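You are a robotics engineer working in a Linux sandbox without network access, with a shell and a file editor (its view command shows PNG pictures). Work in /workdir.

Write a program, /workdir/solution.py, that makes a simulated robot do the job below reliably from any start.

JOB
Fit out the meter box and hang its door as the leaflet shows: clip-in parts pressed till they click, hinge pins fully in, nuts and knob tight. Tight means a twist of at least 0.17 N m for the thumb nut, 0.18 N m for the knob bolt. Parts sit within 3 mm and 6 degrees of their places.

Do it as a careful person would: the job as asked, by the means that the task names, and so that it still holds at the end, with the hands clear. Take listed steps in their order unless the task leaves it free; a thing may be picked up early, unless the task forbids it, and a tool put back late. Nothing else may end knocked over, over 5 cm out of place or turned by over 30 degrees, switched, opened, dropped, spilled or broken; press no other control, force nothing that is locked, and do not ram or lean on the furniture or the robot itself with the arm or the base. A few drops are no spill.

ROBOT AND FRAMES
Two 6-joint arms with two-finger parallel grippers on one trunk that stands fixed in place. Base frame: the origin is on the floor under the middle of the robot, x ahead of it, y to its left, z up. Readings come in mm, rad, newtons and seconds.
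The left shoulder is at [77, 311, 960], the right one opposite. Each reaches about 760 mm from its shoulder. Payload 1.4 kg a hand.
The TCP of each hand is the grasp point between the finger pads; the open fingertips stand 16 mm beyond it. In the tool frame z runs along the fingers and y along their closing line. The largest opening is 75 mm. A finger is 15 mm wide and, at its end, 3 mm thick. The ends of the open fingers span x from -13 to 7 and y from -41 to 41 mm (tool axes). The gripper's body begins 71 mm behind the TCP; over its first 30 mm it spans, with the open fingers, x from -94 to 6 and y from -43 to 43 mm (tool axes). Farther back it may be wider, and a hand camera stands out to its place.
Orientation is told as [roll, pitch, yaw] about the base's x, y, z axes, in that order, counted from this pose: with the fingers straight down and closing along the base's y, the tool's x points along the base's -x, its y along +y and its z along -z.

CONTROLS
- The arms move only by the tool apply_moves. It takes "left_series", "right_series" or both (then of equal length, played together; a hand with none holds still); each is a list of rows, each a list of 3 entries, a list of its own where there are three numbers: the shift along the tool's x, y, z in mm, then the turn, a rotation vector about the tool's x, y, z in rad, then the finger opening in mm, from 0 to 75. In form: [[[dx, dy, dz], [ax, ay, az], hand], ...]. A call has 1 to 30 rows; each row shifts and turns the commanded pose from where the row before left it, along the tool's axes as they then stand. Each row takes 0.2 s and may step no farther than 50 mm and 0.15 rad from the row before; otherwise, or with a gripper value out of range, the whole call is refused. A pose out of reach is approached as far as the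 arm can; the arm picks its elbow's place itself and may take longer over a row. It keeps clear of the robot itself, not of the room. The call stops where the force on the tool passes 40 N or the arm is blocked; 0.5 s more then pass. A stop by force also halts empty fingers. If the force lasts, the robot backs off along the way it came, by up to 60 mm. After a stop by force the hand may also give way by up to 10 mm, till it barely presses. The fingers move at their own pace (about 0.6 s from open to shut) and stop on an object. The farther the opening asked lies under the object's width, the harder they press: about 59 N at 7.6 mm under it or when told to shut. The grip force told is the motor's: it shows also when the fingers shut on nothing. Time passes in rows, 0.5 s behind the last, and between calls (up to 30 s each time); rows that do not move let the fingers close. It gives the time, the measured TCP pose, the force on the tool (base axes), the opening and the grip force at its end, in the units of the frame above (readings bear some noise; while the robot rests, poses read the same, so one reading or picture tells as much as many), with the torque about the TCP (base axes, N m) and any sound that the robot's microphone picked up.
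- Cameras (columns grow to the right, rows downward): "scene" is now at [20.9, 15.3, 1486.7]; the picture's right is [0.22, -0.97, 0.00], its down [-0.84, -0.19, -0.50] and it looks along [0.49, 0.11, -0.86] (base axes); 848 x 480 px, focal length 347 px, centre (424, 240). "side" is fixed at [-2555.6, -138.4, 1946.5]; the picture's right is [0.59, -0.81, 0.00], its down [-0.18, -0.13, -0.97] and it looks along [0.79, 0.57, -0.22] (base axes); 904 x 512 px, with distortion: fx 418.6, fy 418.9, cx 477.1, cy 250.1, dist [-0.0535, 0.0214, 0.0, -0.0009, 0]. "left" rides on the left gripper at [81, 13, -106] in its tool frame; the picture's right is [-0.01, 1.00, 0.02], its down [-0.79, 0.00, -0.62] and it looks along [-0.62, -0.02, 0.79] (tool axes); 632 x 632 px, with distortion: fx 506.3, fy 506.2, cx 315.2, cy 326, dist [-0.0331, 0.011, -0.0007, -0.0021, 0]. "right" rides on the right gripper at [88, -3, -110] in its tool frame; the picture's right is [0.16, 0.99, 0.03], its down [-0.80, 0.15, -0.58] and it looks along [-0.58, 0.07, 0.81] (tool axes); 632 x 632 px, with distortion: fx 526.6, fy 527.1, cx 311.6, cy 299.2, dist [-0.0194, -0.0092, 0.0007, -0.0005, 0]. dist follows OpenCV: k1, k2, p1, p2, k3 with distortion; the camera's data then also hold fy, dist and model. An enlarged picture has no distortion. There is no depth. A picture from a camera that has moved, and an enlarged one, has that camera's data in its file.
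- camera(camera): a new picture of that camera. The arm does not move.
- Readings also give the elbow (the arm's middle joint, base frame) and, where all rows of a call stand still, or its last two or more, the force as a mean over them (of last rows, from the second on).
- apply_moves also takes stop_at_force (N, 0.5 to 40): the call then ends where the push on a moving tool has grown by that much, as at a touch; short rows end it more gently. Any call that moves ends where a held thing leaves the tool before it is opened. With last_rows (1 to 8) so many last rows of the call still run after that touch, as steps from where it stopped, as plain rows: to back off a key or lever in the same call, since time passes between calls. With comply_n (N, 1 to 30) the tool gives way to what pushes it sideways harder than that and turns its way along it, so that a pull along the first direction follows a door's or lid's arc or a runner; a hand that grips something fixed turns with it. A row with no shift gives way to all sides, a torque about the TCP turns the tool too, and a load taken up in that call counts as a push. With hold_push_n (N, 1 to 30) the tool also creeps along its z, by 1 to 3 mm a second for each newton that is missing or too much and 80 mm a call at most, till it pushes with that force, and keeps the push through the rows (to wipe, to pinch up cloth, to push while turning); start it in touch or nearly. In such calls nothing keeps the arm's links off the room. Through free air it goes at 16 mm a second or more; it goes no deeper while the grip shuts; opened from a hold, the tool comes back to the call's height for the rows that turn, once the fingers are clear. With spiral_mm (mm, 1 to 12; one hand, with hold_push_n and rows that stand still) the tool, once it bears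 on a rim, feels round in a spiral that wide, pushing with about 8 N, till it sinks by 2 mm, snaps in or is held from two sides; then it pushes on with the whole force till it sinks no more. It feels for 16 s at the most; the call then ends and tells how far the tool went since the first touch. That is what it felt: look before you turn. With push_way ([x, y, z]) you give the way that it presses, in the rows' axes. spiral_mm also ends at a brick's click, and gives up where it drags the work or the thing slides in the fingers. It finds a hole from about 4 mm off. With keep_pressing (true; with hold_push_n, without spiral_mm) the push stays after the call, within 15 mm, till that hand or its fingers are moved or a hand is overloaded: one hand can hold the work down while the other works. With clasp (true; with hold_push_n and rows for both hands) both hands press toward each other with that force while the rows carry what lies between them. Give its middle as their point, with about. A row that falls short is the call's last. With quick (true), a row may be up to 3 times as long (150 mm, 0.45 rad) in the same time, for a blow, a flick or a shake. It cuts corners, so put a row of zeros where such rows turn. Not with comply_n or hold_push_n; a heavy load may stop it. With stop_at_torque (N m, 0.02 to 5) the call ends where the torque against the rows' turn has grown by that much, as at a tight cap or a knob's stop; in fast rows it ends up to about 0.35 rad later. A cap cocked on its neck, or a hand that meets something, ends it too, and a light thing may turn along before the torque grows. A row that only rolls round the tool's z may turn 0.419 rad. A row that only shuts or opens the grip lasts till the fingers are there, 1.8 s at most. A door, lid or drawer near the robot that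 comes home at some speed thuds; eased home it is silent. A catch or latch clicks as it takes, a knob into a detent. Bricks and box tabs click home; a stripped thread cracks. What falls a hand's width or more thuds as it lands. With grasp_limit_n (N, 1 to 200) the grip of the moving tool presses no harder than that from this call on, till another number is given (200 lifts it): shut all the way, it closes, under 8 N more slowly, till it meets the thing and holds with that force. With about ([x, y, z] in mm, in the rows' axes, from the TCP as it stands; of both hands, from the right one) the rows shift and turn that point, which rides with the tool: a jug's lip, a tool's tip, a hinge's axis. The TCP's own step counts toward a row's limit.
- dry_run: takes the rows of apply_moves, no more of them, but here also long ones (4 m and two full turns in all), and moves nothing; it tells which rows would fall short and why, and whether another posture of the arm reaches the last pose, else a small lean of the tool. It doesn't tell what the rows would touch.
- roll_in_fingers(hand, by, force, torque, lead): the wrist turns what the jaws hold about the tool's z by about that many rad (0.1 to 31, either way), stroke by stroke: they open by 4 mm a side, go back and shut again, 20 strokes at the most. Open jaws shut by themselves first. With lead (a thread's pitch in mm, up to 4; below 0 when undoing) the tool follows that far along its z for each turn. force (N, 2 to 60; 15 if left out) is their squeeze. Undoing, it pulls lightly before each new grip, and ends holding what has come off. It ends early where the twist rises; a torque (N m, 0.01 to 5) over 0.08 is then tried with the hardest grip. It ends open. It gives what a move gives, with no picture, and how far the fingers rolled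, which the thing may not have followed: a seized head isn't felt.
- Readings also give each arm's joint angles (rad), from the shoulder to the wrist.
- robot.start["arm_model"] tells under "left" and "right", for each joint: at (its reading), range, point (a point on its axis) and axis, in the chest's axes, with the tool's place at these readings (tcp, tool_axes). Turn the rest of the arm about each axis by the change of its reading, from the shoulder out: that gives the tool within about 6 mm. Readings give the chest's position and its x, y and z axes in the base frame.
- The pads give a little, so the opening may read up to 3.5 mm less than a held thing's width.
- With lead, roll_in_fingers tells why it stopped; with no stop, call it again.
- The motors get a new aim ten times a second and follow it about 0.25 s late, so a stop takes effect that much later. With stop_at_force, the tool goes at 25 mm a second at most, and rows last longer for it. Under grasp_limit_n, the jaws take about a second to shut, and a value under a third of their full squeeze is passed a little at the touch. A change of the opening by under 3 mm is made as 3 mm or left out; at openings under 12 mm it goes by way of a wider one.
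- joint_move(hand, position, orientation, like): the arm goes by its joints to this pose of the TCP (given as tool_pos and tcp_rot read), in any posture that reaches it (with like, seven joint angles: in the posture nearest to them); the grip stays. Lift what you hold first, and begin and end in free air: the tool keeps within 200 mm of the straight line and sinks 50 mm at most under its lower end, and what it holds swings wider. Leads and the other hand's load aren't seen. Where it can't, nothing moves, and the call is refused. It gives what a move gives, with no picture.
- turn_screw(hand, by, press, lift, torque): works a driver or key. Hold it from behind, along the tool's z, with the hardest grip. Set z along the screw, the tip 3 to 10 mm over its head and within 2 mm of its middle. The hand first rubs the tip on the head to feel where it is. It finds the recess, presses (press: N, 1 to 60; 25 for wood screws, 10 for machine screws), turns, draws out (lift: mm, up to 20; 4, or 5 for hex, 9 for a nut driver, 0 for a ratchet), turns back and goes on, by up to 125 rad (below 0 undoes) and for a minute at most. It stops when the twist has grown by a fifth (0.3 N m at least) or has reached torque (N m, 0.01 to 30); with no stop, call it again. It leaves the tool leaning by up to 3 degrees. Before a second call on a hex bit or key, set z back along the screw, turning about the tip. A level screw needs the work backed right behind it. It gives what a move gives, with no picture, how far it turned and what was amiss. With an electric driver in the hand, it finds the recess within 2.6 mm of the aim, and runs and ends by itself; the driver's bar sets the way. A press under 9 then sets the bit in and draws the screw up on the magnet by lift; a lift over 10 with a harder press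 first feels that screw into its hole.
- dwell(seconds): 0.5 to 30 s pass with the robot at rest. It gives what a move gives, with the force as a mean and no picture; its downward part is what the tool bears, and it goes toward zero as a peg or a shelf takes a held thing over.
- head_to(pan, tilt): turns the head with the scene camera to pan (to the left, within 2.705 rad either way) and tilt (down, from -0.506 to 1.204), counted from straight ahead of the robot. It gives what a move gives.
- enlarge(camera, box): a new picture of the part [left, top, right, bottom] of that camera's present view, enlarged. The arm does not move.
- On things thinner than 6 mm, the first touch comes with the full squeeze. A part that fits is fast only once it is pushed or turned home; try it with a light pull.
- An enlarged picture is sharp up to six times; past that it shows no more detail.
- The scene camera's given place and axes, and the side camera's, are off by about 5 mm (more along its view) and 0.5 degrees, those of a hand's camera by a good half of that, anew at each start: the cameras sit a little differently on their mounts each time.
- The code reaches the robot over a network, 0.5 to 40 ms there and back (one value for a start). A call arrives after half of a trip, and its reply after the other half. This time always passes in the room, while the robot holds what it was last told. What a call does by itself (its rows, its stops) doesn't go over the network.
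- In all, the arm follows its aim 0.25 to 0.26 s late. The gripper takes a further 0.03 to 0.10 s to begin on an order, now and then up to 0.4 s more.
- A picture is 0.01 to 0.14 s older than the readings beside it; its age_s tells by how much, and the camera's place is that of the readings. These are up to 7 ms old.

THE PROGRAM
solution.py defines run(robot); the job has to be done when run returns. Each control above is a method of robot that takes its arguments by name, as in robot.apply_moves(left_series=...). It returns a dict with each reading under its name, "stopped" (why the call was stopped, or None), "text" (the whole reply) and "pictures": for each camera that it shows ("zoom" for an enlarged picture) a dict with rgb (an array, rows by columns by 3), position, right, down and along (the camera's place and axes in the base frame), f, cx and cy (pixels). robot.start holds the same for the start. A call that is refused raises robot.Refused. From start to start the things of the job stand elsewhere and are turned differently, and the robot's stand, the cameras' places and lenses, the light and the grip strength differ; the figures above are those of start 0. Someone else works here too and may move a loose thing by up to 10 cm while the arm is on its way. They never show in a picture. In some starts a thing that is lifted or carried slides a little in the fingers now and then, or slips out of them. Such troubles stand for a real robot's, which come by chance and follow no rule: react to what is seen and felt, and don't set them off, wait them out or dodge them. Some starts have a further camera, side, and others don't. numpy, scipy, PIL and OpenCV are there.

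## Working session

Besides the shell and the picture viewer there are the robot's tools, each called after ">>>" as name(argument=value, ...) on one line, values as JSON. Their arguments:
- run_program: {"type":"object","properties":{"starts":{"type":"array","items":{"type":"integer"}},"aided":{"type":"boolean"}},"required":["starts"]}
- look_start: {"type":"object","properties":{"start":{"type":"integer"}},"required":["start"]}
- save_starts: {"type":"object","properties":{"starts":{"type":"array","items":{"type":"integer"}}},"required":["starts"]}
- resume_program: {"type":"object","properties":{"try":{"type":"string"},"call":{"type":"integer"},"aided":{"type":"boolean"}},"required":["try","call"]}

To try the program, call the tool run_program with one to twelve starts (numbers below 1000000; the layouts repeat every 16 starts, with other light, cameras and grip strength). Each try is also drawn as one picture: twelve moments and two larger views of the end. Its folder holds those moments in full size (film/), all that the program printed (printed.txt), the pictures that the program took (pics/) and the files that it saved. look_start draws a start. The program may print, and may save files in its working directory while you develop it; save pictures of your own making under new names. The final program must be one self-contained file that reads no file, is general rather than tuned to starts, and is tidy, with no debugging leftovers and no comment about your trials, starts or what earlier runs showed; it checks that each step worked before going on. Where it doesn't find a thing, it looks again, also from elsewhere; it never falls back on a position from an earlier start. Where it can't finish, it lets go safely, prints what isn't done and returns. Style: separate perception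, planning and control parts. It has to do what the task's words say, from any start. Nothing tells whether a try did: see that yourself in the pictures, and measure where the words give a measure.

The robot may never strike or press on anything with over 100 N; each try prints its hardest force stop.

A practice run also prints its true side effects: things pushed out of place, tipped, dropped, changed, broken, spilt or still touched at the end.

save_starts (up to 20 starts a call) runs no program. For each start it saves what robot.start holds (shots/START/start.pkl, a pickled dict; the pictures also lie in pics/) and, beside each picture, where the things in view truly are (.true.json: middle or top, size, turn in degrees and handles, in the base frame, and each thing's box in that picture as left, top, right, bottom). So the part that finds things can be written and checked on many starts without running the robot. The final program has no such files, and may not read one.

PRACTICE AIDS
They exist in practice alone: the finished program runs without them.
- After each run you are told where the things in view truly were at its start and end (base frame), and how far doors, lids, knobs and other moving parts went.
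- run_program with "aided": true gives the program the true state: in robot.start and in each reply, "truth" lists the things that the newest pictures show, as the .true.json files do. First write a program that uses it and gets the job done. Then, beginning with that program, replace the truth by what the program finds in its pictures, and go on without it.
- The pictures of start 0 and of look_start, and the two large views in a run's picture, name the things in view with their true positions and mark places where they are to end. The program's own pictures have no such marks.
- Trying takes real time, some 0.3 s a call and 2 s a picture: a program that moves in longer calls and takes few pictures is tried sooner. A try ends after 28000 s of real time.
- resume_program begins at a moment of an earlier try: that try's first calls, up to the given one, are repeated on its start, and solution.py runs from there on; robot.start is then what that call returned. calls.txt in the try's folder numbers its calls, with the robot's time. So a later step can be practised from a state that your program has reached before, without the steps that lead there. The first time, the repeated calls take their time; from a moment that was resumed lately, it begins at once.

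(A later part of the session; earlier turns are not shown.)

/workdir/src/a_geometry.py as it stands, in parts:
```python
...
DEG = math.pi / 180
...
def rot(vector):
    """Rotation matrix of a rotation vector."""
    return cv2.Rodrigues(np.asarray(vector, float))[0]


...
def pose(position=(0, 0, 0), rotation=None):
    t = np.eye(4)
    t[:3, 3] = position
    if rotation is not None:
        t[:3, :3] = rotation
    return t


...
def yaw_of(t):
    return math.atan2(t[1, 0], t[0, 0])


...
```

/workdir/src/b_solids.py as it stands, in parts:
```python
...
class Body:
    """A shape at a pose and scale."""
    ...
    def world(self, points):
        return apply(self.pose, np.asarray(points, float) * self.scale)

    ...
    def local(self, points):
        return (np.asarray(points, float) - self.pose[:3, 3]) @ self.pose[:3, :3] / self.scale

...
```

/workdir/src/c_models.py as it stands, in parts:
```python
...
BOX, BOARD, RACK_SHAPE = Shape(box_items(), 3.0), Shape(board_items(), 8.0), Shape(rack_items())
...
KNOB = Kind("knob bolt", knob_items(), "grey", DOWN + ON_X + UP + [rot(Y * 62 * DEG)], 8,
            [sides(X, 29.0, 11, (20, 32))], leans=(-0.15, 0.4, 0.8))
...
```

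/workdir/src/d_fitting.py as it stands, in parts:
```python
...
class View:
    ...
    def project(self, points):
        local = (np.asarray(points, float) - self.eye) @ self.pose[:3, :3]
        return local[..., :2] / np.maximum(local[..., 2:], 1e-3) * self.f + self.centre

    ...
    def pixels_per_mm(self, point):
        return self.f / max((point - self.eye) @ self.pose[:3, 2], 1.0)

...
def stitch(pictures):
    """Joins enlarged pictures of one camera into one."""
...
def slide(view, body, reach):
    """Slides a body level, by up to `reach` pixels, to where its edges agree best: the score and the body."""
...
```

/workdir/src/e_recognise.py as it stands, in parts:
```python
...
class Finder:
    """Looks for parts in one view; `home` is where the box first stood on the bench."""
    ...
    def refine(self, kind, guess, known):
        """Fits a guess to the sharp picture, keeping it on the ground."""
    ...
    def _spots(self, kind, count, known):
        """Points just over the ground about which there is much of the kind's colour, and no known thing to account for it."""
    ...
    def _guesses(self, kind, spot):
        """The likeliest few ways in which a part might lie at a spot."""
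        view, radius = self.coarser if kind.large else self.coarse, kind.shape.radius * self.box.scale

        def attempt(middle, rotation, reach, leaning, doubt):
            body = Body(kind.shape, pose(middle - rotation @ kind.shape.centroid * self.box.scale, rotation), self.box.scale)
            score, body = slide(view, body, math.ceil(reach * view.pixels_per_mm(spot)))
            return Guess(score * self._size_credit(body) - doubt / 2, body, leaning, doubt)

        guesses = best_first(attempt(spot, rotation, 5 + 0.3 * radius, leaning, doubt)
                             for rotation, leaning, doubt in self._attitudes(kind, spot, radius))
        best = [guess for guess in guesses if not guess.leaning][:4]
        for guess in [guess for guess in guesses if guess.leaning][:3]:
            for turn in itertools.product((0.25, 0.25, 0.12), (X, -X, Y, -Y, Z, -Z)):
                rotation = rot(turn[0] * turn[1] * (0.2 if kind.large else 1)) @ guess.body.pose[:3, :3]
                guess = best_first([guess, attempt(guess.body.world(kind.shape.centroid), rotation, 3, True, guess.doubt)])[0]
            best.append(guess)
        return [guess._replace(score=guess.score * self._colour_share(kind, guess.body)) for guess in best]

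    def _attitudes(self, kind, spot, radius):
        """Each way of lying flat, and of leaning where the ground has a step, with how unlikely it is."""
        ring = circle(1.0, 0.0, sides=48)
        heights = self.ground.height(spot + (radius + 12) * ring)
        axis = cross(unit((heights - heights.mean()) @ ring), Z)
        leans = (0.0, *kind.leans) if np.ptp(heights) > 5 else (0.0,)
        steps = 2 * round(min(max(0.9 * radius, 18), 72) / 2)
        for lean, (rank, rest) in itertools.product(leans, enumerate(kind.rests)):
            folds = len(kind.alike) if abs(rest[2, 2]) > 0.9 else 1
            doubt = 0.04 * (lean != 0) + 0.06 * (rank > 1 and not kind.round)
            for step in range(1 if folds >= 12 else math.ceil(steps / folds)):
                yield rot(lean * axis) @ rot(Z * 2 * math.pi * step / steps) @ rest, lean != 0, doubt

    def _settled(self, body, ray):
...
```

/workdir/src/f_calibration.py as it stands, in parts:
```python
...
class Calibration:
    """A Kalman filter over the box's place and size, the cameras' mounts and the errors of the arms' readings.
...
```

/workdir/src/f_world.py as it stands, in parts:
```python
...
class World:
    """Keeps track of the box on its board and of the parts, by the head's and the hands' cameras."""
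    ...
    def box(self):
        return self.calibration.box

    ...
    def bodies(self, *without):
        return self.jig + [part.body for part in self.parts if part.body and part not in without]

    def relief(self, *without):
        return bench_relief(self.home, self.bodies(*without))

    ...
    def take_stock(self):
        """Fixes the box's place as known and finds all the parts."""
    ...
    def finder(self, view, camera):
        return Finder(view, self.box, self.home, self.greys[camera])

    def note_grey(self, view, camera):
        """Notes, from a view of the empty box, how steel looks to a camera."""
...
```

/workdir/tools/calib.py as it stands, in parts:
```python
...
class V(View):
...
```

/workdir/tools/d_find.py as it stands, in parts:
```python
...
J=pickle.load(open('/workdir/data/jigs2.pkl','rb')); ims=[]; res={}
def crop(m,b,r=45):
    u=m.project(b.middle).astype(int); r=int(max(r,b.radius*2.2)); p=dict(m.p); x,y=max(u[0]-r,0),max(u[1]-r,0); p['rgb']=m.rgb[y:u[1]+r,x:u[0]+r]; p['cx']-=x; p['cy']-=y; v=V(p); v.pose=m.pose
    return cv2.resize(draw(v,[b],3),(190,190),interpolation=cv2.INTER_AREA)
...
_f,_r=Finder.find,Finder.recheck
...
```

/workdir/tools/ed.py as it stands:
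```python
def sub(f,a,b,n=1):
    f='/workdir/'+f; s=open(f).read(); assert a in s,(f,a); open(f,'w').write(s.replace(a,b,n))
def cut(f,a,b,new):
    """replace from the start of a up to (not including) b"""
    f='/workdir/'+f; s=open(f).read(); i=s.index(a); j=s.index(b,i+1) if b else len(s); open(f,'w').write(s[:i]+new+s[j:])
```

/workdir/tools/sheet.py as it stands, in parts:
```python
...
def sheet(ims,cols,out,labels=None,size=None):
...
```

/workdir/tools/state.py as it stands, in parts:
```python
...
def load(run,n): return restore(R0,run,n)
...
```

```bash
cd /workdir && cat src/c_models.py
```

```text
# ======================================================================================
# The kit's parts at full size (a kit is some percent larger or smaller as a whole).
# Each part's frame has the box's axes once it is fitted: x right, y back, z up.
# ======================================================================================

ALONG_X = pose(rotation=rot(Y * math.pi / 2))
BENCH_TOP, BOARD_TOP, FLOOR, RAIL_TOP, RIM = -25.8, -11.7, 2.3, 7.8, 59.9
BOARD_X, BOARD_Y, BENCH_HALF, BENCH_FRONT = (-459.6, 459.6), (-195.2, 154.4), 575.0, -231.0
STUDS = ((-92.0, -10.0), (92.0, -10.0))
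CABLE_HOLES, EARTH_HOLE = ((-88.0, -67.0), (88.0, -67.0)), (-42.0, -67.0)
KNOB_HOLE, HINGE_Y, HINGE_Z, HINGE_END = (0.0, -83.0), 112.0, 62.0, 134.0
RACK = np.array([-381.8, -141.35, BOARD_TOP])
PINS_IN_RACK = [pose(RACK + (30.5, y, 21.8), rot(-Y * math.pi / 2)) for y in (-24, 24)]
KNOB_IN_RACK = pose(RACK + (59.0, 0.0, 12.2), rot(Z * math.pi / 8))
FUSE_BASES, BASE_FLOOR = ((30.8, 25.5), (62.8, 25.5), (94.8, 25.5)), 10.7
SWITCH_FRAME, METER_FRAME, LINK_FRAME = (-89.1, 26.5), (-29.05, 2.4), (36.75, -37.55)
CUT_OUT, DOOR_TOP = (-29.0, 45.9), 13.55


def box_items():
    items = fence((0, 0), (260.8, 200.8), 1.6, (FLOOR, RIM), "steel") + [block(264, 204, (0, FLOOR), "steel")]
    items += [block(228.3, (y - 6.6, y + 6.6), (FLOOR, RAIL_TOP), "steel", weight=0.5) for y in (-10.1, 67.5)]
    items += [drum(2.9, (RAIL_TOP, 22.0), "steel", at, 12) for at in STUDS]
    items += [Mark(circle(8.3, FLOOR, at), "hole") for at in CABLE_HOLES]
    items += [Mark(circle(5.8, FLOOR, EARTH_HOLE), "hole"), Mark(circle(3.1, RIM + 0.2, KNOB_HOLE, 12), "hole"),
              block(22.2, (-100.4, -73.0), (53.0, RIM + 0.2), "steel")]
    for side, ends in itertools.product((-1, 1), ((92.0, 104.0), (122.0, HINGE_END))):
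        items.append(drum(5.25, sorted(side * np.array(ends)), "steel", (-HINGE_Z, HINGE_Y), 16).moved(ALONG_X))
    return items


def board_items():
    items = [block(BOARD_X, BOARD_Y, (BENCH_TOP, BOARD_TOP), "wood")]
    for side in (-1, 1):
        for x, y in (((107, 151), (-108, -102)), ((132, 151), (-102, -81)), ((132, 151), (82, 110))):
            items.append(block(side * np.array(x), y, (BOARD_TOP, 7), "iron", weight=0))
    return items


def rack_items():
    items = [block((-42.8, 76.6), 83.5, (0, 7.7), "wood"), block((45, 73), 28, (7.7, 26.2), "wood")]
    for y in (-24, 24):
        items += [block((-9, 23), (y - 9, y + 9), (7.7, 19.8), "wood"),
                  block((-9, 23), (y - 9, y - 2.4), (19.8, 24), "wood"),
                  block((-9, 23), (y + 2.4, y + 9), (19.8, 24), "wood"),
                  block((-28, -16.7), (y - 2.7, y + 2.7), (7.7, 16.3), "wood")]
    return [item.moved(pose(RACK)) for item in items]


def fuse_board_items():
    items = [block(240, 123, (0, 4.1), "brown", bevel=0.5)]
    items += [Mark(circle(3.55, 4.1, (x, -37.5), 12), "hole") for x, _ in STUDS]
    for at, size in ((SWITCH_FRAME, (18.7, 54.9)), (METER_FRAME, (52.7, 92.7)), (LINK_FRAME, (44.7, 16.8))):
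        items += fence(at, size, 3.0, (4.1, 9.1), "black")
    for at in FUSE_BASES:
        items += fence(at, (14.55, 42.5), 4.85, (BASE_FLOOR, 19.0), "white")
        items.append(block(24.25, 52.2, (4.1, BASE_FLOOR), "white").moved(pose((*at, 0))))
    return items


def door_items():
    x, y = CUT_OUT
    items = [block(271.3, 211.3, (0, DOOR_TOP), "steel"), block(68, (-17, -7), (33, 41.5), "steel", bevel=1.5),
             Mark(rectangle((x - 23.75, x + 23.75), (y - 18.75, y + 18.75), DOOR_TOP), "hole"),
             Mark(rectangle((31.7, 88.6), (27.3, 64.4), DOOR_TOP), "yellow"),
             Mark(circle(4.25, DOOR_TOP, KNOB_HOLE, 12), "hole")]
    for side in (-1, 1):
        strap = sorted((side * 105.2, side * 120.7))
        items += [block((side * 26, side * 34), (-17, -7), (DOOR_TOP, 33), "steel", bevel=1.0),
                  block(strap, (85.3, 107.5), (DOOR_TOP, DOOR_TOP + 1.6), "steel"),
                  drum(5.25, strap, "steel", (-13.0, HINGE_Y), 16).moved(ALONG_X)]
    return items


def meter_items():
    return [block(51.8, 92, (0, 7.9), "black", bevel=0.8), block(51.5, (-14.9, 46), (7.9, 34.3), "black", bevel=2.0),
            block(42.9, (-42.9, -20), (7.9, 18.2), "black", bevel=0.7),
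            Mark(rectangle(44.5, (-14.3, 42.0), 34.3), "white"), Mark(rectangle(37.2, (19.8, 34.65), 34.3), "ink"),
            *(Mark(circle(3.0, 18.2, (x, -31.3), 12), "brass") for x in (-15, -5, 5, 15))]


def grommet_items(radius, colour):
    spigot, recess = radius - 5.0, radius - 6.5
    return [drum((spigot - 1.3, spigot), (0, 1.6), colour, weight=0.6), drum(spigot, (1.6, 5.5), colour, weight=0.6),
            drum(radius, (5.5, 14.0), colour), drum((radius, recess), (14.0, 17.0), colour, weight=0.6),
            Mark(circle(recess, 17.0), "hole", weight=0)]


def nut_items():
    return [drum(7.0, (0, 6.0), "brass"), drum(11.6, (6.0, 16.0), "brass", sides=12),
            Mark(circle(3.1, 16.0), "hole"), Mark(circle(3.1, 0.0)[::-1], "hole")]


def carrier_items():
    return [block(14, 42, (0, 11.3), "white", bevel=0.6), block(14, 42, (11.3, 16.9), "ivory", bevel=1.5),
            block(11, 30, (16.9, 31), "white", bevel=2.6)]


def link_items():
    return [block(44, 15.8, (0, 8.2), "black", bevel=1.0), block(39.8, 11.2, (8.2, 19.1), "brass", bevel=0.5),
            *(Mark(circle(3.25, 19.1, (x, 0), 12), "screw") for x in (-13, 0, 13))]


def switch_items():
    return [block(17.9, 54, (0, 23.9), "white", bevel=0.7), block(17.9, 28, (23.9, 33.1), "white", bevel=0.7),
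            block(12, 5.8, (33.1, 39), "red", bevel=1.0)]


def pin_items():
    return [drum((0.4, 2.0), (0, 4.5), "steel", sides=12), drum(2.0, (4.5, 43.5), "steel", sides=12),
            drum(5.5, (43.5, 61.0), "steel")]


def window_items():
    return [*fence((0, 0), (40, 30), 3.4, (0, 4.0), "black"), *fence((0, 0), (40, 30), 8.0, (4.0, 12.7), "black")]


def knob_items():
    return [drum(15.0, (20.0, 32.0), "grey", sides=8, smooth=False, bevel=0.5), drum(8.0, (14.0, 20.0), "grey"),
            drum(2.8, (3.0, 14.0), "steel", sides=12), drum((1.2, 2.8), (0, 3.0), "steel", sides=12)]


BOX, BOARD, RACK_SHAPE = Shape(box_items(), 3.0), Shape(board_items(), 8.0), Shape(rack_items())
UP, DOWN, ON_X, ON_Y = [np.eye(3)], [rot(X * math.pi)], [rot(Y * math.pi / 2)], [rot(X * math.pi / 2)]


def bench_relief(home, bodies):
    """The relief of some bodies on the bench; `home` is the box as it first stood there."""
    void = home.world(rectangle(3000, (BENCH_FRONT - 800, BENCH_FRONT - 45), BENCH_TOP))
    return Relief(void[0, 2], void, bodies)


class Kind:
    """A sort of part.

    `colour` tells it from the bench, `rests` are the ways it can lie, `folds` counts the turns about z that
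    leave it alike, `holds` are the pairs of faces to take it by, `weight` is in newtons, and `leans` are the
    angles by which it may tilt at a step in the ground.
    """

    def __init__(self, name, items, colour, rests, folds, holds, weight=0.2, leans=(0.3, 0.6, 0.9)):
        self.name, self.colour, self.rests, self.holds = name, colour, rests, holds
        self.weight, self.leans = weight, leans
        self.round, self.large = folds >= 8, Shape(items, 0).radius > 100
        self.shape = Shape(items, 3.0 if self.large else 1.5)
        self.least_score = 0.3 if self.large else {"steel": 0.2, "grey": 0.23}.get(colour, 0.3)
        self.stands = rests[:2] if len(rests) > 1 and abs(rests[1][2, 2]) < 0.1 else rests[:1]
        self.alike = np.array([pose(rotation=rot(Z * 2 * math.pi * k / folds)) for k in range(folds)])


Hold = collections.namedtuple("Hold", "across up width length height middle")


def sides(across, width, length, z, at=(0, 0)):
    """A hold by two upright faces."""
    return Hold(across, Z, width, length, z[1] - z[0], np.array([*at, np.mean(z)]))


def ends(width, length, breadth):
    """A hold by top and bottom, for a part that lies on its side."""
    return Hold(Z, Y, width, length, breadth, width / 2 * Z)


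CABLE_GROMMET = Kind("cable grommet", grommet_items(13.0, "black"), "black", UP + ON_X + DOWN, 24,
                     [sides(X, 25.7, 9, (5.5, 14)), ends(17, 11, 11)])
EARTH_GROMMET = Kind("earth grommet", grommet_items(10.6, "green"), "green", UP + ON_X + DOWN, 24,
                     [sides(X, 21.0, 9, (5.5, 14)), ends(17, 8, 8)])
FUSE_BOARD = Kind("fuse board", fuse_board_items(), "brown", UP, 1,
                  [sides(Y, 52.2, 24, (4.1, 19), FUSE_BASES[0]), sides(X, 4.85, 36, (11, 19), (21.1, 23)),
                   sides(X, 36.85, 36, (11, 19), (37.1, 23))], 2.0, (0.12, 0.35))
NUT = Kind("thumb nut", nut_items(), "brass", UP + ON_X + DOWN, 12, [sides(X, 22.5, 9, (6, 16)), ends(16, 11, 11)])
CARRIER = Kind("fuse carrier", carrier_items(), "white", UP + ON_X + DOWN + ON_Y, 2,
               [sides(X, 11, 27, (18, 30)), sides(Y, 30, 9, (18, 30)), sides(Y, 42, 13, (0, 16)),
                sides(X, 14, 40, (0, 16)), ends(31, 8, 25)])
LINK = Kind("neutral link", link_items(), "brass", UP + ON_Y + DOWN, 2,
            [sides(Y, 11.2, 39, (8.2, 19)), sides(X, 39.8, 11, (8.2, 19)), ends(19.1, 39, 11)], 0.4)
SWITCH = Kind("main switch", switch_items(), "white", UP + ON_X + ON_Y, 2,
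              [sides(X, 17.9, 28, (15, 33)), sides(Y, 54, 17, (8, 23.9)), sides(Y, 28, 17, (23.9, 33))], 0.5)
METER = Kind("electric meter", meter_items(), "black", UP + ON_X + [ON_X[0].T], 1,
             [sides(X, 51.5, 44, (12, 33), (0, 7)), sides(Y, 60.9, 44, (19, 33), (0, 15.5))], 1.5)
COVER = Kind("terminal cover", [block(48.6, 28.6, (0, 15.9), "yellow", bevel=0.6)], "yellow", UP + ON_Y, 2,
             [sides(X, 48.6, 28, (2, 15.9)), sides(Y, 28.6, 48, (2, 15.9))])
DOOR = Kind("case door", door_items(), "steel", UP, 1,
            [sides(Y, 10, 50, (33, 41.5), (0, -12)), sides(X, 68, 10, (20, 41), (0, -12))], 4.5, (0.12, 0.3))
PIN = Kind("hinge pin", pin_items(), "steel", ON_X, 24, [sides(X, 10.9, 7, (43.5, 61))])
KNOB = Kind("knob bolt", knob_items(), "grey", DOWN + ON_X + UP + [rot(Y * 62 * DEG)], 8,
            [sides(X, 29.0, 11, (20, 32))], leans=(-0.15, 0.4, 0.8))
WINDOW = Kind("sight window", window_items(), "black", UP + DOWN, 2,
              [sides(X, 56, 45, (4, 12.7)), sides(Y, 46, 55, (4, 12.7))])


# ======================================================================================
# The gripper, in the tool's frame.
# ======================================================================================

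FINGER_FRONT, FINGERTIP = 6.0, 16.5
FINGER_SECTIONS = (  # z, x of the back edge, then the inner and outer face's distance from the opening
    (15.0, -6.2, -0.2, 2.55), (-11.5, -29.8, 0.7, 7.3), (-37.0, -54.3, 2.75, 17.9),
    (-51.0, -94.0, 4.0, 23.0), (-65.0, -94.0, 4.0, 24.0))


def finger_rings(opening, side):
    return [rectangle((back, FINGER_FRONT), (side * (opening / 2 + inner), side * (opening / 2 + outer)), z)
            for z, back, inner, outer in FINGER_SECTIONS]


@functools.lru_cache(maxsize=64)
def gripper_shape(opening):
    """What the gripper hides from a camera, and the outline of its fingers."""
    items = [block((-88, 7), 120, (-85, -64), "dark", weight=0), drum(29, (-200, -85), "dark", (-44, 0), 8, weight=0)]
    for side in (-1, 1):
        rings = finger_rings(opening, side)
        items += [Piece(rings[k + 1], rings[k], "dark", weight=float(k < 2)) for k in range(4)]
    shape = Shape(items, 1.5)
    shape.smooth[:] = True
    return shape


@functools.lru_cache(maxsize=256)
def gripper_balls(opening, camera=(90, 0, -118)):
    """Balls (x, y, z, radius) that cover the gripper and its camera, for checking clearances."""
    balls = []
    for side in (-1, 1):
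        rings = finger_rings(opening, side)
        rings[0][:, 2] = FINGERTIP
        for k, (step, radius) in enumerate(((3.5, 0.0), (6.5, 1.0), (12.0, 3.0), (16.0, 4.0))):
            for share in np.arange(0, 1, step / (rings[k][0, 2] - rings[k + 1][0, 2])):
                ring = rings[k] + share * (rings[k + 1] - rings[k])
                for a, b in zip(ring, np.roll(ring, -1, 0)):
                    count = math.ceil(norm(b - a) / (2 * step))
                    balls += [(*(a + (b - a) * i / count), radius) for i in range(count)]
    balls += [(x, y, -75, 13) for x in (-80, -60, -40, -20, -2) for y in (-33, -11, 11, 33)]
    balls += [(-44, 0, z, 33) for z in (-100, -125, -150, -175)] + [(-78, 0, -95, 22), (*camera, 17)]
    balls += [(*(np.array([-15, 0, camera[2]]) * (1 - t) + np.array(camera) * t), 8) for t in np.arange(0.1, 1, 0.1)]
    return np.array(balls, float)
```

```bash
cd /workdir/tools && export OMP_NUM_THREADS=1 && cat > t1.py <<'E'
from d_find import *
n=1
L=pickle.load(open(f'/workdir/data/scene{n}.pkl','rb')); T,s,C=J[n]; m=V(stitch(L[1:])); m.pose=C
_f2=Finder.find
def find(s,kind,c,*a):
    g=_f(s,kind,c+1,*a)
    if kind is KNOB:
        print([(round(x.score,2),w.box.local(x.body.middle).round(),x.body.pose[2,2].round(2)) for x in g]); print([w.box.local(p).round() for p in s._spots(kind,9,a[0])])
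        for x in g: ims.append((crop(m,x.body),f'{x.score:.2f}'))
    return g[:c]
Finder.find=find
w=World.__new__(World); w.greys={}; w.calibration=Calibration({'scene':C}); w.calibration.box=Body(BOX,T,s); w.overview=m; w.scene_view=lambda p:m; w.take_stock()
old=pickle.load(open('/workdir/data/found_old.pkl','rb'))
for k,p in old[n]:
    if 'knob' in k: print('old',w.box.local(p[:3,3]),p[2,2]); ims.append((crop(m,Body(KNOB.shape,p,s)),'old'))
sheet([i[0] for i in ims],8,'/tmp/s.jpg',[i[1] for i in ims])
E
python3 t1.py
```

```text
Traceback (most recent call last):
  File "/workdir/tools/t1.py", line 12, in <module>
    w=World.__new__(World); w.greys={}; w.calibration=Calibration({'scene':C}); w.calibration.box=Body(BOX,T,s); w.overview=m; w.scene_view=lambda p:m; w.take_stock()
                                                                                                                                                        ~~~~~~~~~~~~^^
  File "/workdir/src/f_world.py", line 188, in take_stock
    self.survey()
    ~~~~~~~~~~~^^
  File "/workdir/src/f_world.py", line 243, in survey
    self.find_missing(finder, margin, earlier)
    ~~~~~~~~~~~~~~~~~^^^^^^^^^^^^^^^^^^^^^^^^^
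  File "/workdir/src/f_world.py", line 251, in find_missing
    guesses = finder.find(kind, len(missing), self.bodies(), ground, earlier[kind] if earlier else (), traces)
  File "/workdir/tools/t1.py", line 6, in find
    g=_f(s,kind,c+1,*a)
      ^^
NameError: name '_f' is not defined. Did you mean: 'f'?
```

View /tmp/s.jpg

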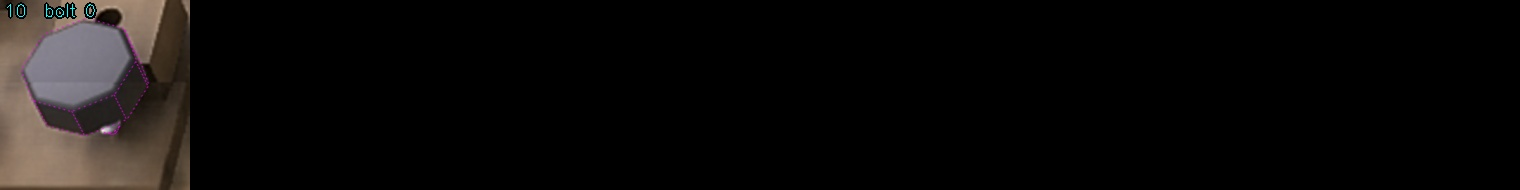

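```bash
cd /workdir/tools && export OMP_NUM_THREADS=1 && sed -i 's/^from d_find import \*/from d_find import *\nfrom d_find import _f/' t1.py && python3 t1.py
```

```text
[(np.float64(0.33), array([171., -30.,  -1.]), np.float64(0.47)), (np.float64(0.19), array([  73., -217.,  -15.]), np.float64(0.47))]
[array([  72., -219.,  -17.]), array([-322., -153.,    4.]), array([171., -30.,  -2.]), array([-412., -218.,  -17.]), array([ 416., -221.,  -17.]), array([-446., -221.,  -17.]), array([-485.,  100.,  -17.]), array([-559., -109.,  -17.]), array([ 431., -219.,  -17.])]
[(np.float64(0.18), array([-317., -158.,   17.]), np.float64(1.0)), (np.float64(0.1), array([-432., -201.,   -5.]), np.float64(-0.5))]
[array([-322., -153.,    4.]), array([ 415., -221.,  -17.]), array([-412., -218.,  -17.]), array([-446., -221.,  -17.]), array([-485.,  100.,  -17.]), array([-559., -109.,  -17.]), array([ 400., -223.,  -17.]), array([ 431., -219.,  -17.]), array([-465., -223.,  -17.])]
old [-314.69 -163.49   -3.99] 0.9999999482904736
```

View /tmp/s.jpg

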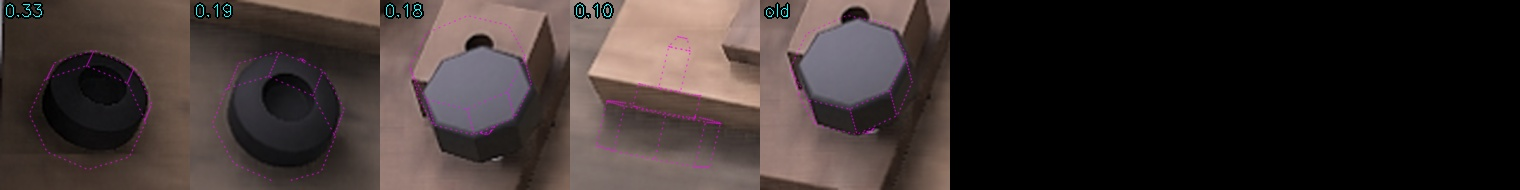

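```bash
cd /workdir && cat src/d_fitting.py
```

```text
# ======================================================================================
# Perception, part 1: fitting solid models to the edges in pictures.
# ======================================================================================

DIRECTIONS = 8


class View:
    """A picture without distortion, with the pose of its camera (x right, y down, z ahead)."""

    def __init__(self, picture, place=None):
        self.rgb, self.f = picture["rgb"], float(picture["f"])
        self.centre = np.array([picture["cx"], picture["cy"]]) - 0.5
        self.size = np.array(self.rgb.shape[1::-1])
        if picture.get("dist") is not None:
            wanted = np.array([[self.f, 0, self.centre[0]], [0, self.f, self.centre[1]], [0, 0, 1]])
            lens = wanted.copy()
            lens[1, 1] = picture["fy"]
            maps = cv2.initUndistortRectifyMap(lens, np.array(picture["dist"], float), None, wanted,
                                               self.rgb.shape[1::-1], cv2.CV_32FC1)
            self.rgb = cv2.remap(self.rgb, *maps, cv2.INTER_CUBIC, borderMode=cv2.BORDER_REPLICATE)
        self.pose = camera_pose(picture) if place is None else place
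        self.blockers = []

    @property
    def eye(self):
        return self.pose[:3, 3]

    def move_to(self, place):
        """Corrects the camera's pose; what rides with the camera goes along."""
        motion, self.pose = place @ inverse(self.pose), place
        self.blockers = [body.at(motion @ body.pose) for body in self.blockers]

    def project(self, points):
        local = (np.asarray(points, float) - self.eye) @ self.pose[:3, :3]
        return local[..., :2] / np.maximum(local[..., 2:], 1e-3) * self.f + self.centre

    def ray(self, pixel):
        flat = (np.asarray(pixel, float) - self.centre) / self.f
        return unit(np.concatenate([flat, np.ones_like(flat[..., :1])], -1)) @ self.pose[:3, :3].T

    def at_height(self, pixel, z):
        ray = self.ray(pixel)
        return self.eye + ray * (z - self.eye[2]) / ray[..., 2:]

    def shows(self, pixels, border=4):
        return ((pixels > border) & (pixels < self.size - 1 - border)).all(-1)

    def pixels_per_mm(self, point):
        return self.f / max((point - self.eye) @ self.pose[:3, 2], 1.0)

    def area(self, body):
        return cv2.contourArea(cv2.convexHull(self.project(body.corners).astype(np.float32)))

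    def reduced(self, factor):
        size = self.size // factor
        rgb = cv2.resize(self.rgb[:size[1] * factor, :size[0] * factor], size.tolist(), interpolation=cv2.INTER_AREA)
        cx, cy = (self.centre + 0.5) / factor
        return View({"rgb": rgb, "f": self.f / factor, "cx": cx, "cy": cy}, self.pose)

    def tensor(self):
        """Products of the colour gradient's components, relative to the brightness round about."""
        image = cv2.GaussianBlur(self.rgb.astype(np.float32), (0, 0), 0.7)
        gx, gy = cv2.Sobel(image, -1, 1, 0, scale=0.125), cv2.Sobel(image, -1, 0, 1, scale=0.125)
        total = np.ones((1, 3))
        light = (cv2.blur(cv2.transform(image, total / 3), (25, 25)) + 30) ** 2
        return cv2.merge([cv2.transform(p, total) / light for p in (gx * gx, gx * gy, gy * gy)])

    def edge_maps(self):
        """For each of a few directions: how good an edge of that direction lies close to each pixel."""
        maps = []
        for angle in np.arange(DIRECTIONS) * math.pi / DIRECTIONS:
            c, s = math.cos(angle), math.sin(angle)
            across = cv2.transform(self.tensor, 5 * np.array([[c * c, 2 * c * s, s * s]]) - [4, 0, 4])
            strength = np.maximum(np.sqrt(np.maximum(across, 0)) - 0.01, 0)
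            maps.append(cv2.GaussianBlur(cv2.dilate(strength / (strength + 0.04), None), (0, 0), 0.8))
        return np.array(maps) - 0.5 * np.mean(maps, 0)

    def edge_profiles(self, pixels, normals, reach):
        """Along each normal, pixel by pixel: how good an edge peaks there (0 to 1), and its exact offset."""
        steps = np.arange(-reach - 1, reach + 2, dtype=np.float32)
        tangents = normals[:, ::-1] * [1, -1]
        line = pixels[:, None] + normals[:, None] * steps[:, None]
        t = sum(cv2.remap(self.tensor, (line + side * tangents[:, None]).astype(np.float32), None,
                          cv2.INTER_LINEAR, borderMode=cv2.BORDER_REPLICATE) for side in (-2, 0, 2)) / 3
        nx, ny = normals[:, :1].astype(np.float32), normals[:, 1:].astype(np.float32)
        across = np.maximum(t[..., 0] * nx * nx + 2 * t[..., 1] * nx * ny + t[..., 2] * ny * ny, 0)
        strength = np.sqrt(np.maximum(across - 5 * (t[..., 0] + t[..., 2] - across), 0))[:, 1:-1]
        slope = np.sqrt(across)
        before, here, after = slope[:, :-2], slope[:, 1:-1], slope[:, 2:]
        peak = (here > before) & (here >= after)
        offsets = steps[1:-1] + peak * 0.5 * (before - after) / np.minimum(before - 2 * here + after, -1e-9)
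        strength = np.maximum(strength - 0.004, 0)
        rival = ndimage.maximum_filter1d(here, 9, axis=1)
        return peak * strength / (0.7 * strength + 0.3 * rival + 0.025), offsets


def camera_pose(picture):
    u, _, vt = np.linalg.svd(np.column_stack([picture["right"], picture["down"], picture["along"]]))
    return pose(picture["position"], u @ vt)


def stitch(pictures):
    """Joins enlarged pictures of one camera into one."""
    f = min(p["f"] for p in pictures)
    centres = [np.array([p["cx"], p["cy"]]) for p in pictures]
    low = np.min([-c * f / p["f"] for p, c in zip(pictures, centres)], 0)
    high = np.max([(p["rgb"].shape[1::-1] - c) * f / p["f"] for p, c in zip(pictures, centres)], 0)
    width, height = np.rint(high - low).astype(int).tolist()
    canvas = np.zeros((height, width, 3), np.uint8)
    for picture, centre in zip(pictures, centres):
        k = f / picture["f"]
        matrix = np.column_stack([k * np.eye(2), k * (-0.5 - centre) - low - 0.5])
        padded = cv2.copyMakeBorder(picture["rgb"], 1, 1, 1, 1, cv2.BORDER_REPLICATE)
        cv2.warpAffine(padded, matrix, (width, height), canvas, borderMode=cv2.BORDER_TRANSPARENT)
    return {**pictures[0], "rgb": canvas, "f": f, "cx": -low[0], "cy": -low[1]}


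def spread(shift, turn, axes=None):
    """Square root of a pose's covariance, from its deviations along and about three axes."""
    axes = np.eye(3) if axes is None else axes[:3, :3]
    matrix = np.zeros((6, 6))
    matrix[:3, :3], matrix[3:, 3:] = axes * shift, axes * turn
    return matrix


def twist_pose(twist, pivot):
    """The motion that turns about the pivot by the twist's last three numbers and shifts by its first three."""
    return shifted(turned(np.eye(4), twist[3:], pivot), twist[:3])


def pose_twist(motion, pivot):
    return np.concatenate([apply(motion, pivot) - pivot, rotvec(motion)])


class EdgeSet:
    """The edge samples of some bodies that one view should show, and how they move with a twist."""

    def __init__(self, view, bodies, blockers, pivot, limit):
        found = [np.zeros((0, 8))]
        for number, body in enumerate(bodies):
            index, points, weights = body.visible_edges(view.eye)
            tangents = body.shape.tangents[index] @ body.pose[:3, :3].T
            found.append(np.column_stack([points, tangents, weights, np.full(len(index), number)]))
        found = np.vstack(found)
        found = found[view.shows(view.project(found[:, :3]))]
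        found = found[thin_out(len(found), 2 * limit)]
        for number, other in enumerate([*bodies, *blockers, *view.blockers]):
            found = found[(found[:, 7] == number) | ~other.hides(found[:, :3], view.eye)]
        found = found[thin_out(len(found), limit)]
        self.points, self.weights = found[:, :3], found[:, 6]
        self.pixels = view.project(self.points)
        self.normals = unit(view.project(self.points + 0.1 * found[:, 3:6]) - self.pixels)[:, ::-1] * [-1, 1]
        local = (self.points - view.eye) @ view.pose[:3, :3]
        depth = -np.sum(self.normals * local[:, :2], 1) / local[:, 2]
        gain = (np.column_stack([self.normals, depth]) * view.f / local[:, 2:]) @ view.pose[:3, :3].T
        self.slopes = np.hstack([gain, cross(self.points - pivot, gain)])


def thin_out(count, limit):
    return np.arange(count) if count <= limit else np.linspace(0, count - 1, limit).astype(int)


class Fit:
    """What `align` found: the motion, the share of edges that agree, and the information about the twist."""

    def __init__(self, twist, pivot, score, information, samples):
        self.twist, self.pivot, self.motion = twist, pivot, twist_pose(twist, pivot)
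        self.score, self.information, self.samples = score, information, samples


def _attraction(quality, offsets, width):
    """For each place on each profile: the pull of the best edge near by, and that edge's offset."""
    pull, target = np.zeros_like(quality), offsets.copy()
    count = quality.shape[1]
    reach = min(int(2.2 * width) + 1, count - 1)
    for step in range(-reach, reach + 1):
        source, here = slice(max(step, 0), count + min(step, 0)), slice(max(-step, 0), count + min(-step, 0))
        candidate = quality[:, source] * np.float32(math.exp(-0.5 * (step / width) ** 2))
        np.copyto(target[:, here], offsets[:, source], where=candidate > pull[:, here])
        np.maximum(pull[:, here], candidate, out=pull[:, here])
    return pull, target


def _descend(slopes, weights, quality, offsets, centre, tries, widths):
    """Iterated edge matching from many first guesses at once, on the linearised problem."""
    count, size = slopes.shape
    reach = quality.shape[1] // 2
    rows = np.arange(count) * quality.shape[1] + reach
    products = (slopes[:, :, None] * slopes[:, None, :]).reshape(count, -1)
    for width in widths:
        pull, target = _attraction(quality, offsets, width)
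        for _ in range(3):
            where = rows + np.clip(np.rint(tries @ slopes.T), -reach, reach).astype(int)
            gain = pull.ravel()[where] * (weights * min(1.0, 60 / weights.sum()) / width ** 2)
            matrix = (gain @ products).reshape(-1, size, size) + np.eye(size)
            tries = np.linalg.solve(matrix, ((gain * target.ravel()[where]) @ slopes - centre)[..., None])[..., 0]
        where = rows + np.clip(np.rint(tries @ slopes.T), -reach, reach).astype(int)
        agreement = pull.ravel()[where] * weights
        merit = agreement.sum(1) / weights.sum() - 0.003 * np.sum((tries + centre) ** 2, 1)
        order = np.argsort(-merit)[:max(1, len(tries) // 2)]
        tries = tries[order]
    return tries[0], agreement[order[0]]


def align(views, bodies, uncertainty, pivot=None, blockers=(), tries=120, limit=500):
    """Finds the one rigid motion of the bodies that lays their edges on those in the views.

    `uncertainty` (6 x n, see `spread`) tells how far the twist about the pivot may be from zero.
    """
    pivot = bodies[0].middle if pivot is None else pivot
    random = np.random.default_rng(0)
    state = np.zeros(uncertainty.shape[1])
    for scatter, count in ((1.2, tries), (0.3, tries // 4), (0.0, 1)):
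        motion = twist_pose(uncertainty @ state, pivot)
        moved = [body.at(motion @ body.pose) for body in bodies]
        sets = [EdgeSet(view, moved, blockers, apply(motion, pivot), limit if count == 1 else limit // 2)
                for view in views]
        slopes, weights = np.vstack([s.slopes for s in sets]), np.concatenate([s.weights for s in sets])
        if weights.sum() < 5:
            return Fit(np.zeros(6), pivot, 0.0, np.zeros((6, 6)), 0)
        wander = scatter * float(np.percentile(np.linalg.norm(slopes @ uncertainty, axis=1), 80))
        reach = int(min(2.5 * wander + 6, 150))
        profiles = [view.edge_profiles(s.pixels, s.normals, reach) for view, s in zip(views, sets) if len(s.pixels)]
        guesses = scatter * random.standard_normal((max(count, 1), len(state)))
        guesses[0] = 0
        widths = [w for w in (12.0, 6.0, 3.0) if w < wander] + [1.8, 1.2]
        step, agreement = _descend(slopes @ uncertainty, weights, np.vstack([p[0] for p in profiles]),
                                   np.vstack([p[1] for p in profiles]), state, guesses, widths)
        state += step
    information = slopes.T @ (slopes * agreement[:, None]) * min(1.0, 60 / weights.sum())
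    return Fit(uncertainty @ state, pivot, float(agreement.sum() / weights.sum()), information, len(weights))



def align_widely(view, bodies, uncertainty, pivot, blockers=()):
    """`align` for a large uncertainty: first on a reduced picture, from several starting places."""
    random, coarse = np.random.default_rng(0), view.reduced(2)
    best, best_score = np.eye(4), -1.0
    for attempt in range(10):
        start = twist_pose(uncertainty @ random.standard_normal(uncertainty.shape[1]) * 0.5 * (attempt > 0), pivot)
        for share in (0.7, 0.25):
            fit = align([coarse], [body.at(start @ body.pose) for body in bodies], share * uncertainty, pivot, blockers, 300)
            start = fit.motion @ start
        if fit.score > best_score:
            best, best_score = start, fit.score
        if best_score > 0.5:
            break
    fit = align([view], [body.at(best @ body.pose) for body in bodies], spread(2.0, 0.008), apply(best, pivot), blockers)
    return Fit(pose_twist(fit.motion @ best, pivot), pivot, fit.score, fit.information, fit.samples)


def slide(view, body, reach):
    """Slides a body level, by up to `reach` pixels, to where its edges agree best: the score and the body."""
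    index, points, weights = body.visible_edges(view.eye, 160)
    pixels = view.project(points)
    along = view.project(points + 0.1 * body.shape.tangents[index] @ body.pose[:3, :3].T) - pixels
    direction = np.rint(np.arctan2(along[:, 0], -along[:, 1]) * DIRECTIONS / math.pi).astype(int) % DIRECTIONS
    inside = view.shows(pixels, reach)
    column, row = np.rint(pixels[inside] - reach).astype(int).T
    windows = np.lib.stride_tricks.sliding_window_view(view.edge_maps, (2 * reach + 1,) * 2, (1, 2))
    scores = np.tensordot(weights[inside].astype(np.float32), windows[direction[inside], row, column], 1)
    shift = np.array(np.unravel_index(scores.argmax(), scores.shape))[::-1] - reach
    middle = view.at_height(view.project(body.middle) + shift, body.middle[2])
    return float(scores.max() / weights.sum()), body.at(shifted(body.pose, middle - body.middle))
```

```bash
cd /workdir/tools && export OMP_NUM_THREADS=1 && cat > t1.py <<'E'
from d_find import *
from d_find import _f
import d_find,calib
n=1
L=pickle.load(open(f'/workdir/data/scene{n}.pkl','rb')); T,s,C=J[n]; m=V(stitch(L[1:])); m.pose=C
w=World.__new__(World); w.greys={}; w.calibration=Calibration({'scene':C}); w.calibration.box=w.home=Body(BOX,T,s); w.overview=m; w.parts=[]; w.note_grey(m,'scene')
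f=w.finder(m,'scene'); f.ground=w.relief()
old=pickle.load(open('/workdir/data/found_old.pkl','rb'))
P=[p for k,p in old[n] if 'knob' in k][0]; b=Body(KNOB.shape,P,s)
print('true',slide(f.coarse,b,1)[0],yaw_of(P)/DEG%45,f.coarse.project(b.world(KNOB.shape.centroid)))
spot=w.box.world((-322,-153,4.)); print(f.coarse.project(spot),f.coarse.pixels_per_mm(spot))
for g in f._guesses(KNOB,spot): print(round(g.score,2),round(slide(f.coarse,g.body,1)[0],2),g.leaning,g.body.pose[2,2].round(2),round(yaw_of(g.body.pose)/DEG%45),f.coarse.project(g.body.world(KNOB.shape.centroid)).round(),round(f.refine(KNOB,g,w.bodies()).score,2))
E
python3 t1.py
```

```text
true 0.49227047543233743 35.6098924368753 [472.54 233.65]
[471.71 233.02] 0.9475736822210209
0.31 0.46 False 0.47 0 [472. 226.] 0.13
0.31 0.46 False 0.47 20 [471. 228.] 0.16
0.32 0.46 False 1.0 0 [471. 231.] 0.18
0.3 0.46 False 0.47 40 [470. 227.] 0.18
0.38 0.6 True 0.78 32 [472. 229.] 0.11
0.37 0.57 True 0.82 26 [473. 228.] 0.06
0.33 0.51 True 0.82 33 [470. 229.] 0.06
```

```bash
cd /workdir/tools && export OMP_NUM_THREADS=1 && python3 - <<'E'
from ed import *
f='/workdir/src/e_recognise.py'
sub(f,"""            for step in range(1 if folds >= 12 else math.ceil(steps / folds)):
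                yield rot(lean * axis) @ rot(Z * 2 * math.pi * step / steps) @ rest, lean != 0, doubt
""","""            count = 1 if folds >= 12 else max(math.ceil(steps / folds), 5)
            for turn in np.linspace(0, 2 * math.pi / folds, count, endpoint=False):
                yield rot(lean * axis) @ rot(turn * Z) @ rest, lean != 0, doubt
""")
sub(f,"if not guess.leaning][:4]","if not guess.leaning][:5]")
E
python3 t1.py; python3 d_find.py 1 10
```

```text
true 0.49227047543233743 35.6098924368753 [472.54 233.65]
[471.71 233.02] 0.9475736822210209
0.31 0.46 False 0.47 0 [472. 226.] 0.13
0.31 0.46 False 0.47 20 [471. 228.] 0.16
0.32 0.46 False 1.0 0 [471. 231.] 0.18
0.3 0.46 False 0.47 40 [470. 227.] 0.18
0.38 0.6 True 0.78 32 [472. 229.] 0.11
0.37 0.57 True 0.82 26 [473. 228.] 0.06
0.33 0.51 True 0.82 33 [470. 229.] 0.06
 1 r11 r46 r48 do 59|6 bo 67|- me 58|- wi 74|- bo 33|19 sw 62|24 co 72|- ca 67 63 57|- li 61|4 gr 75 57|22 gr 77|- nu 76 70|- bo 18|10 MISSING knob bolt 29s
10 r5 r52 r50 do 65|3 bo 64|- me 61|- wi 83|- bo 37|34 sw 62|19 co 80|- ca 59 55 53|15 li 55|- gr 75 70|19 gr 62|- nu 60 34|- bo 40|5 nu 34|18 25sTraceback (most recent call last):
  File "<stdin>", line 3, in <module>
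  File "/workdir/tools/ed.py", line 2, in sub
    f='/workdir/'+f; s=open(f).read(); assert a in s,(f,a); open(f,'w').write(s.replace(a,b,n))
                       ~~~~^^^
FileNotFoundError: [Errno 2] No such file or directory: '/workdir//workdir/src/e_recognise.py'
```

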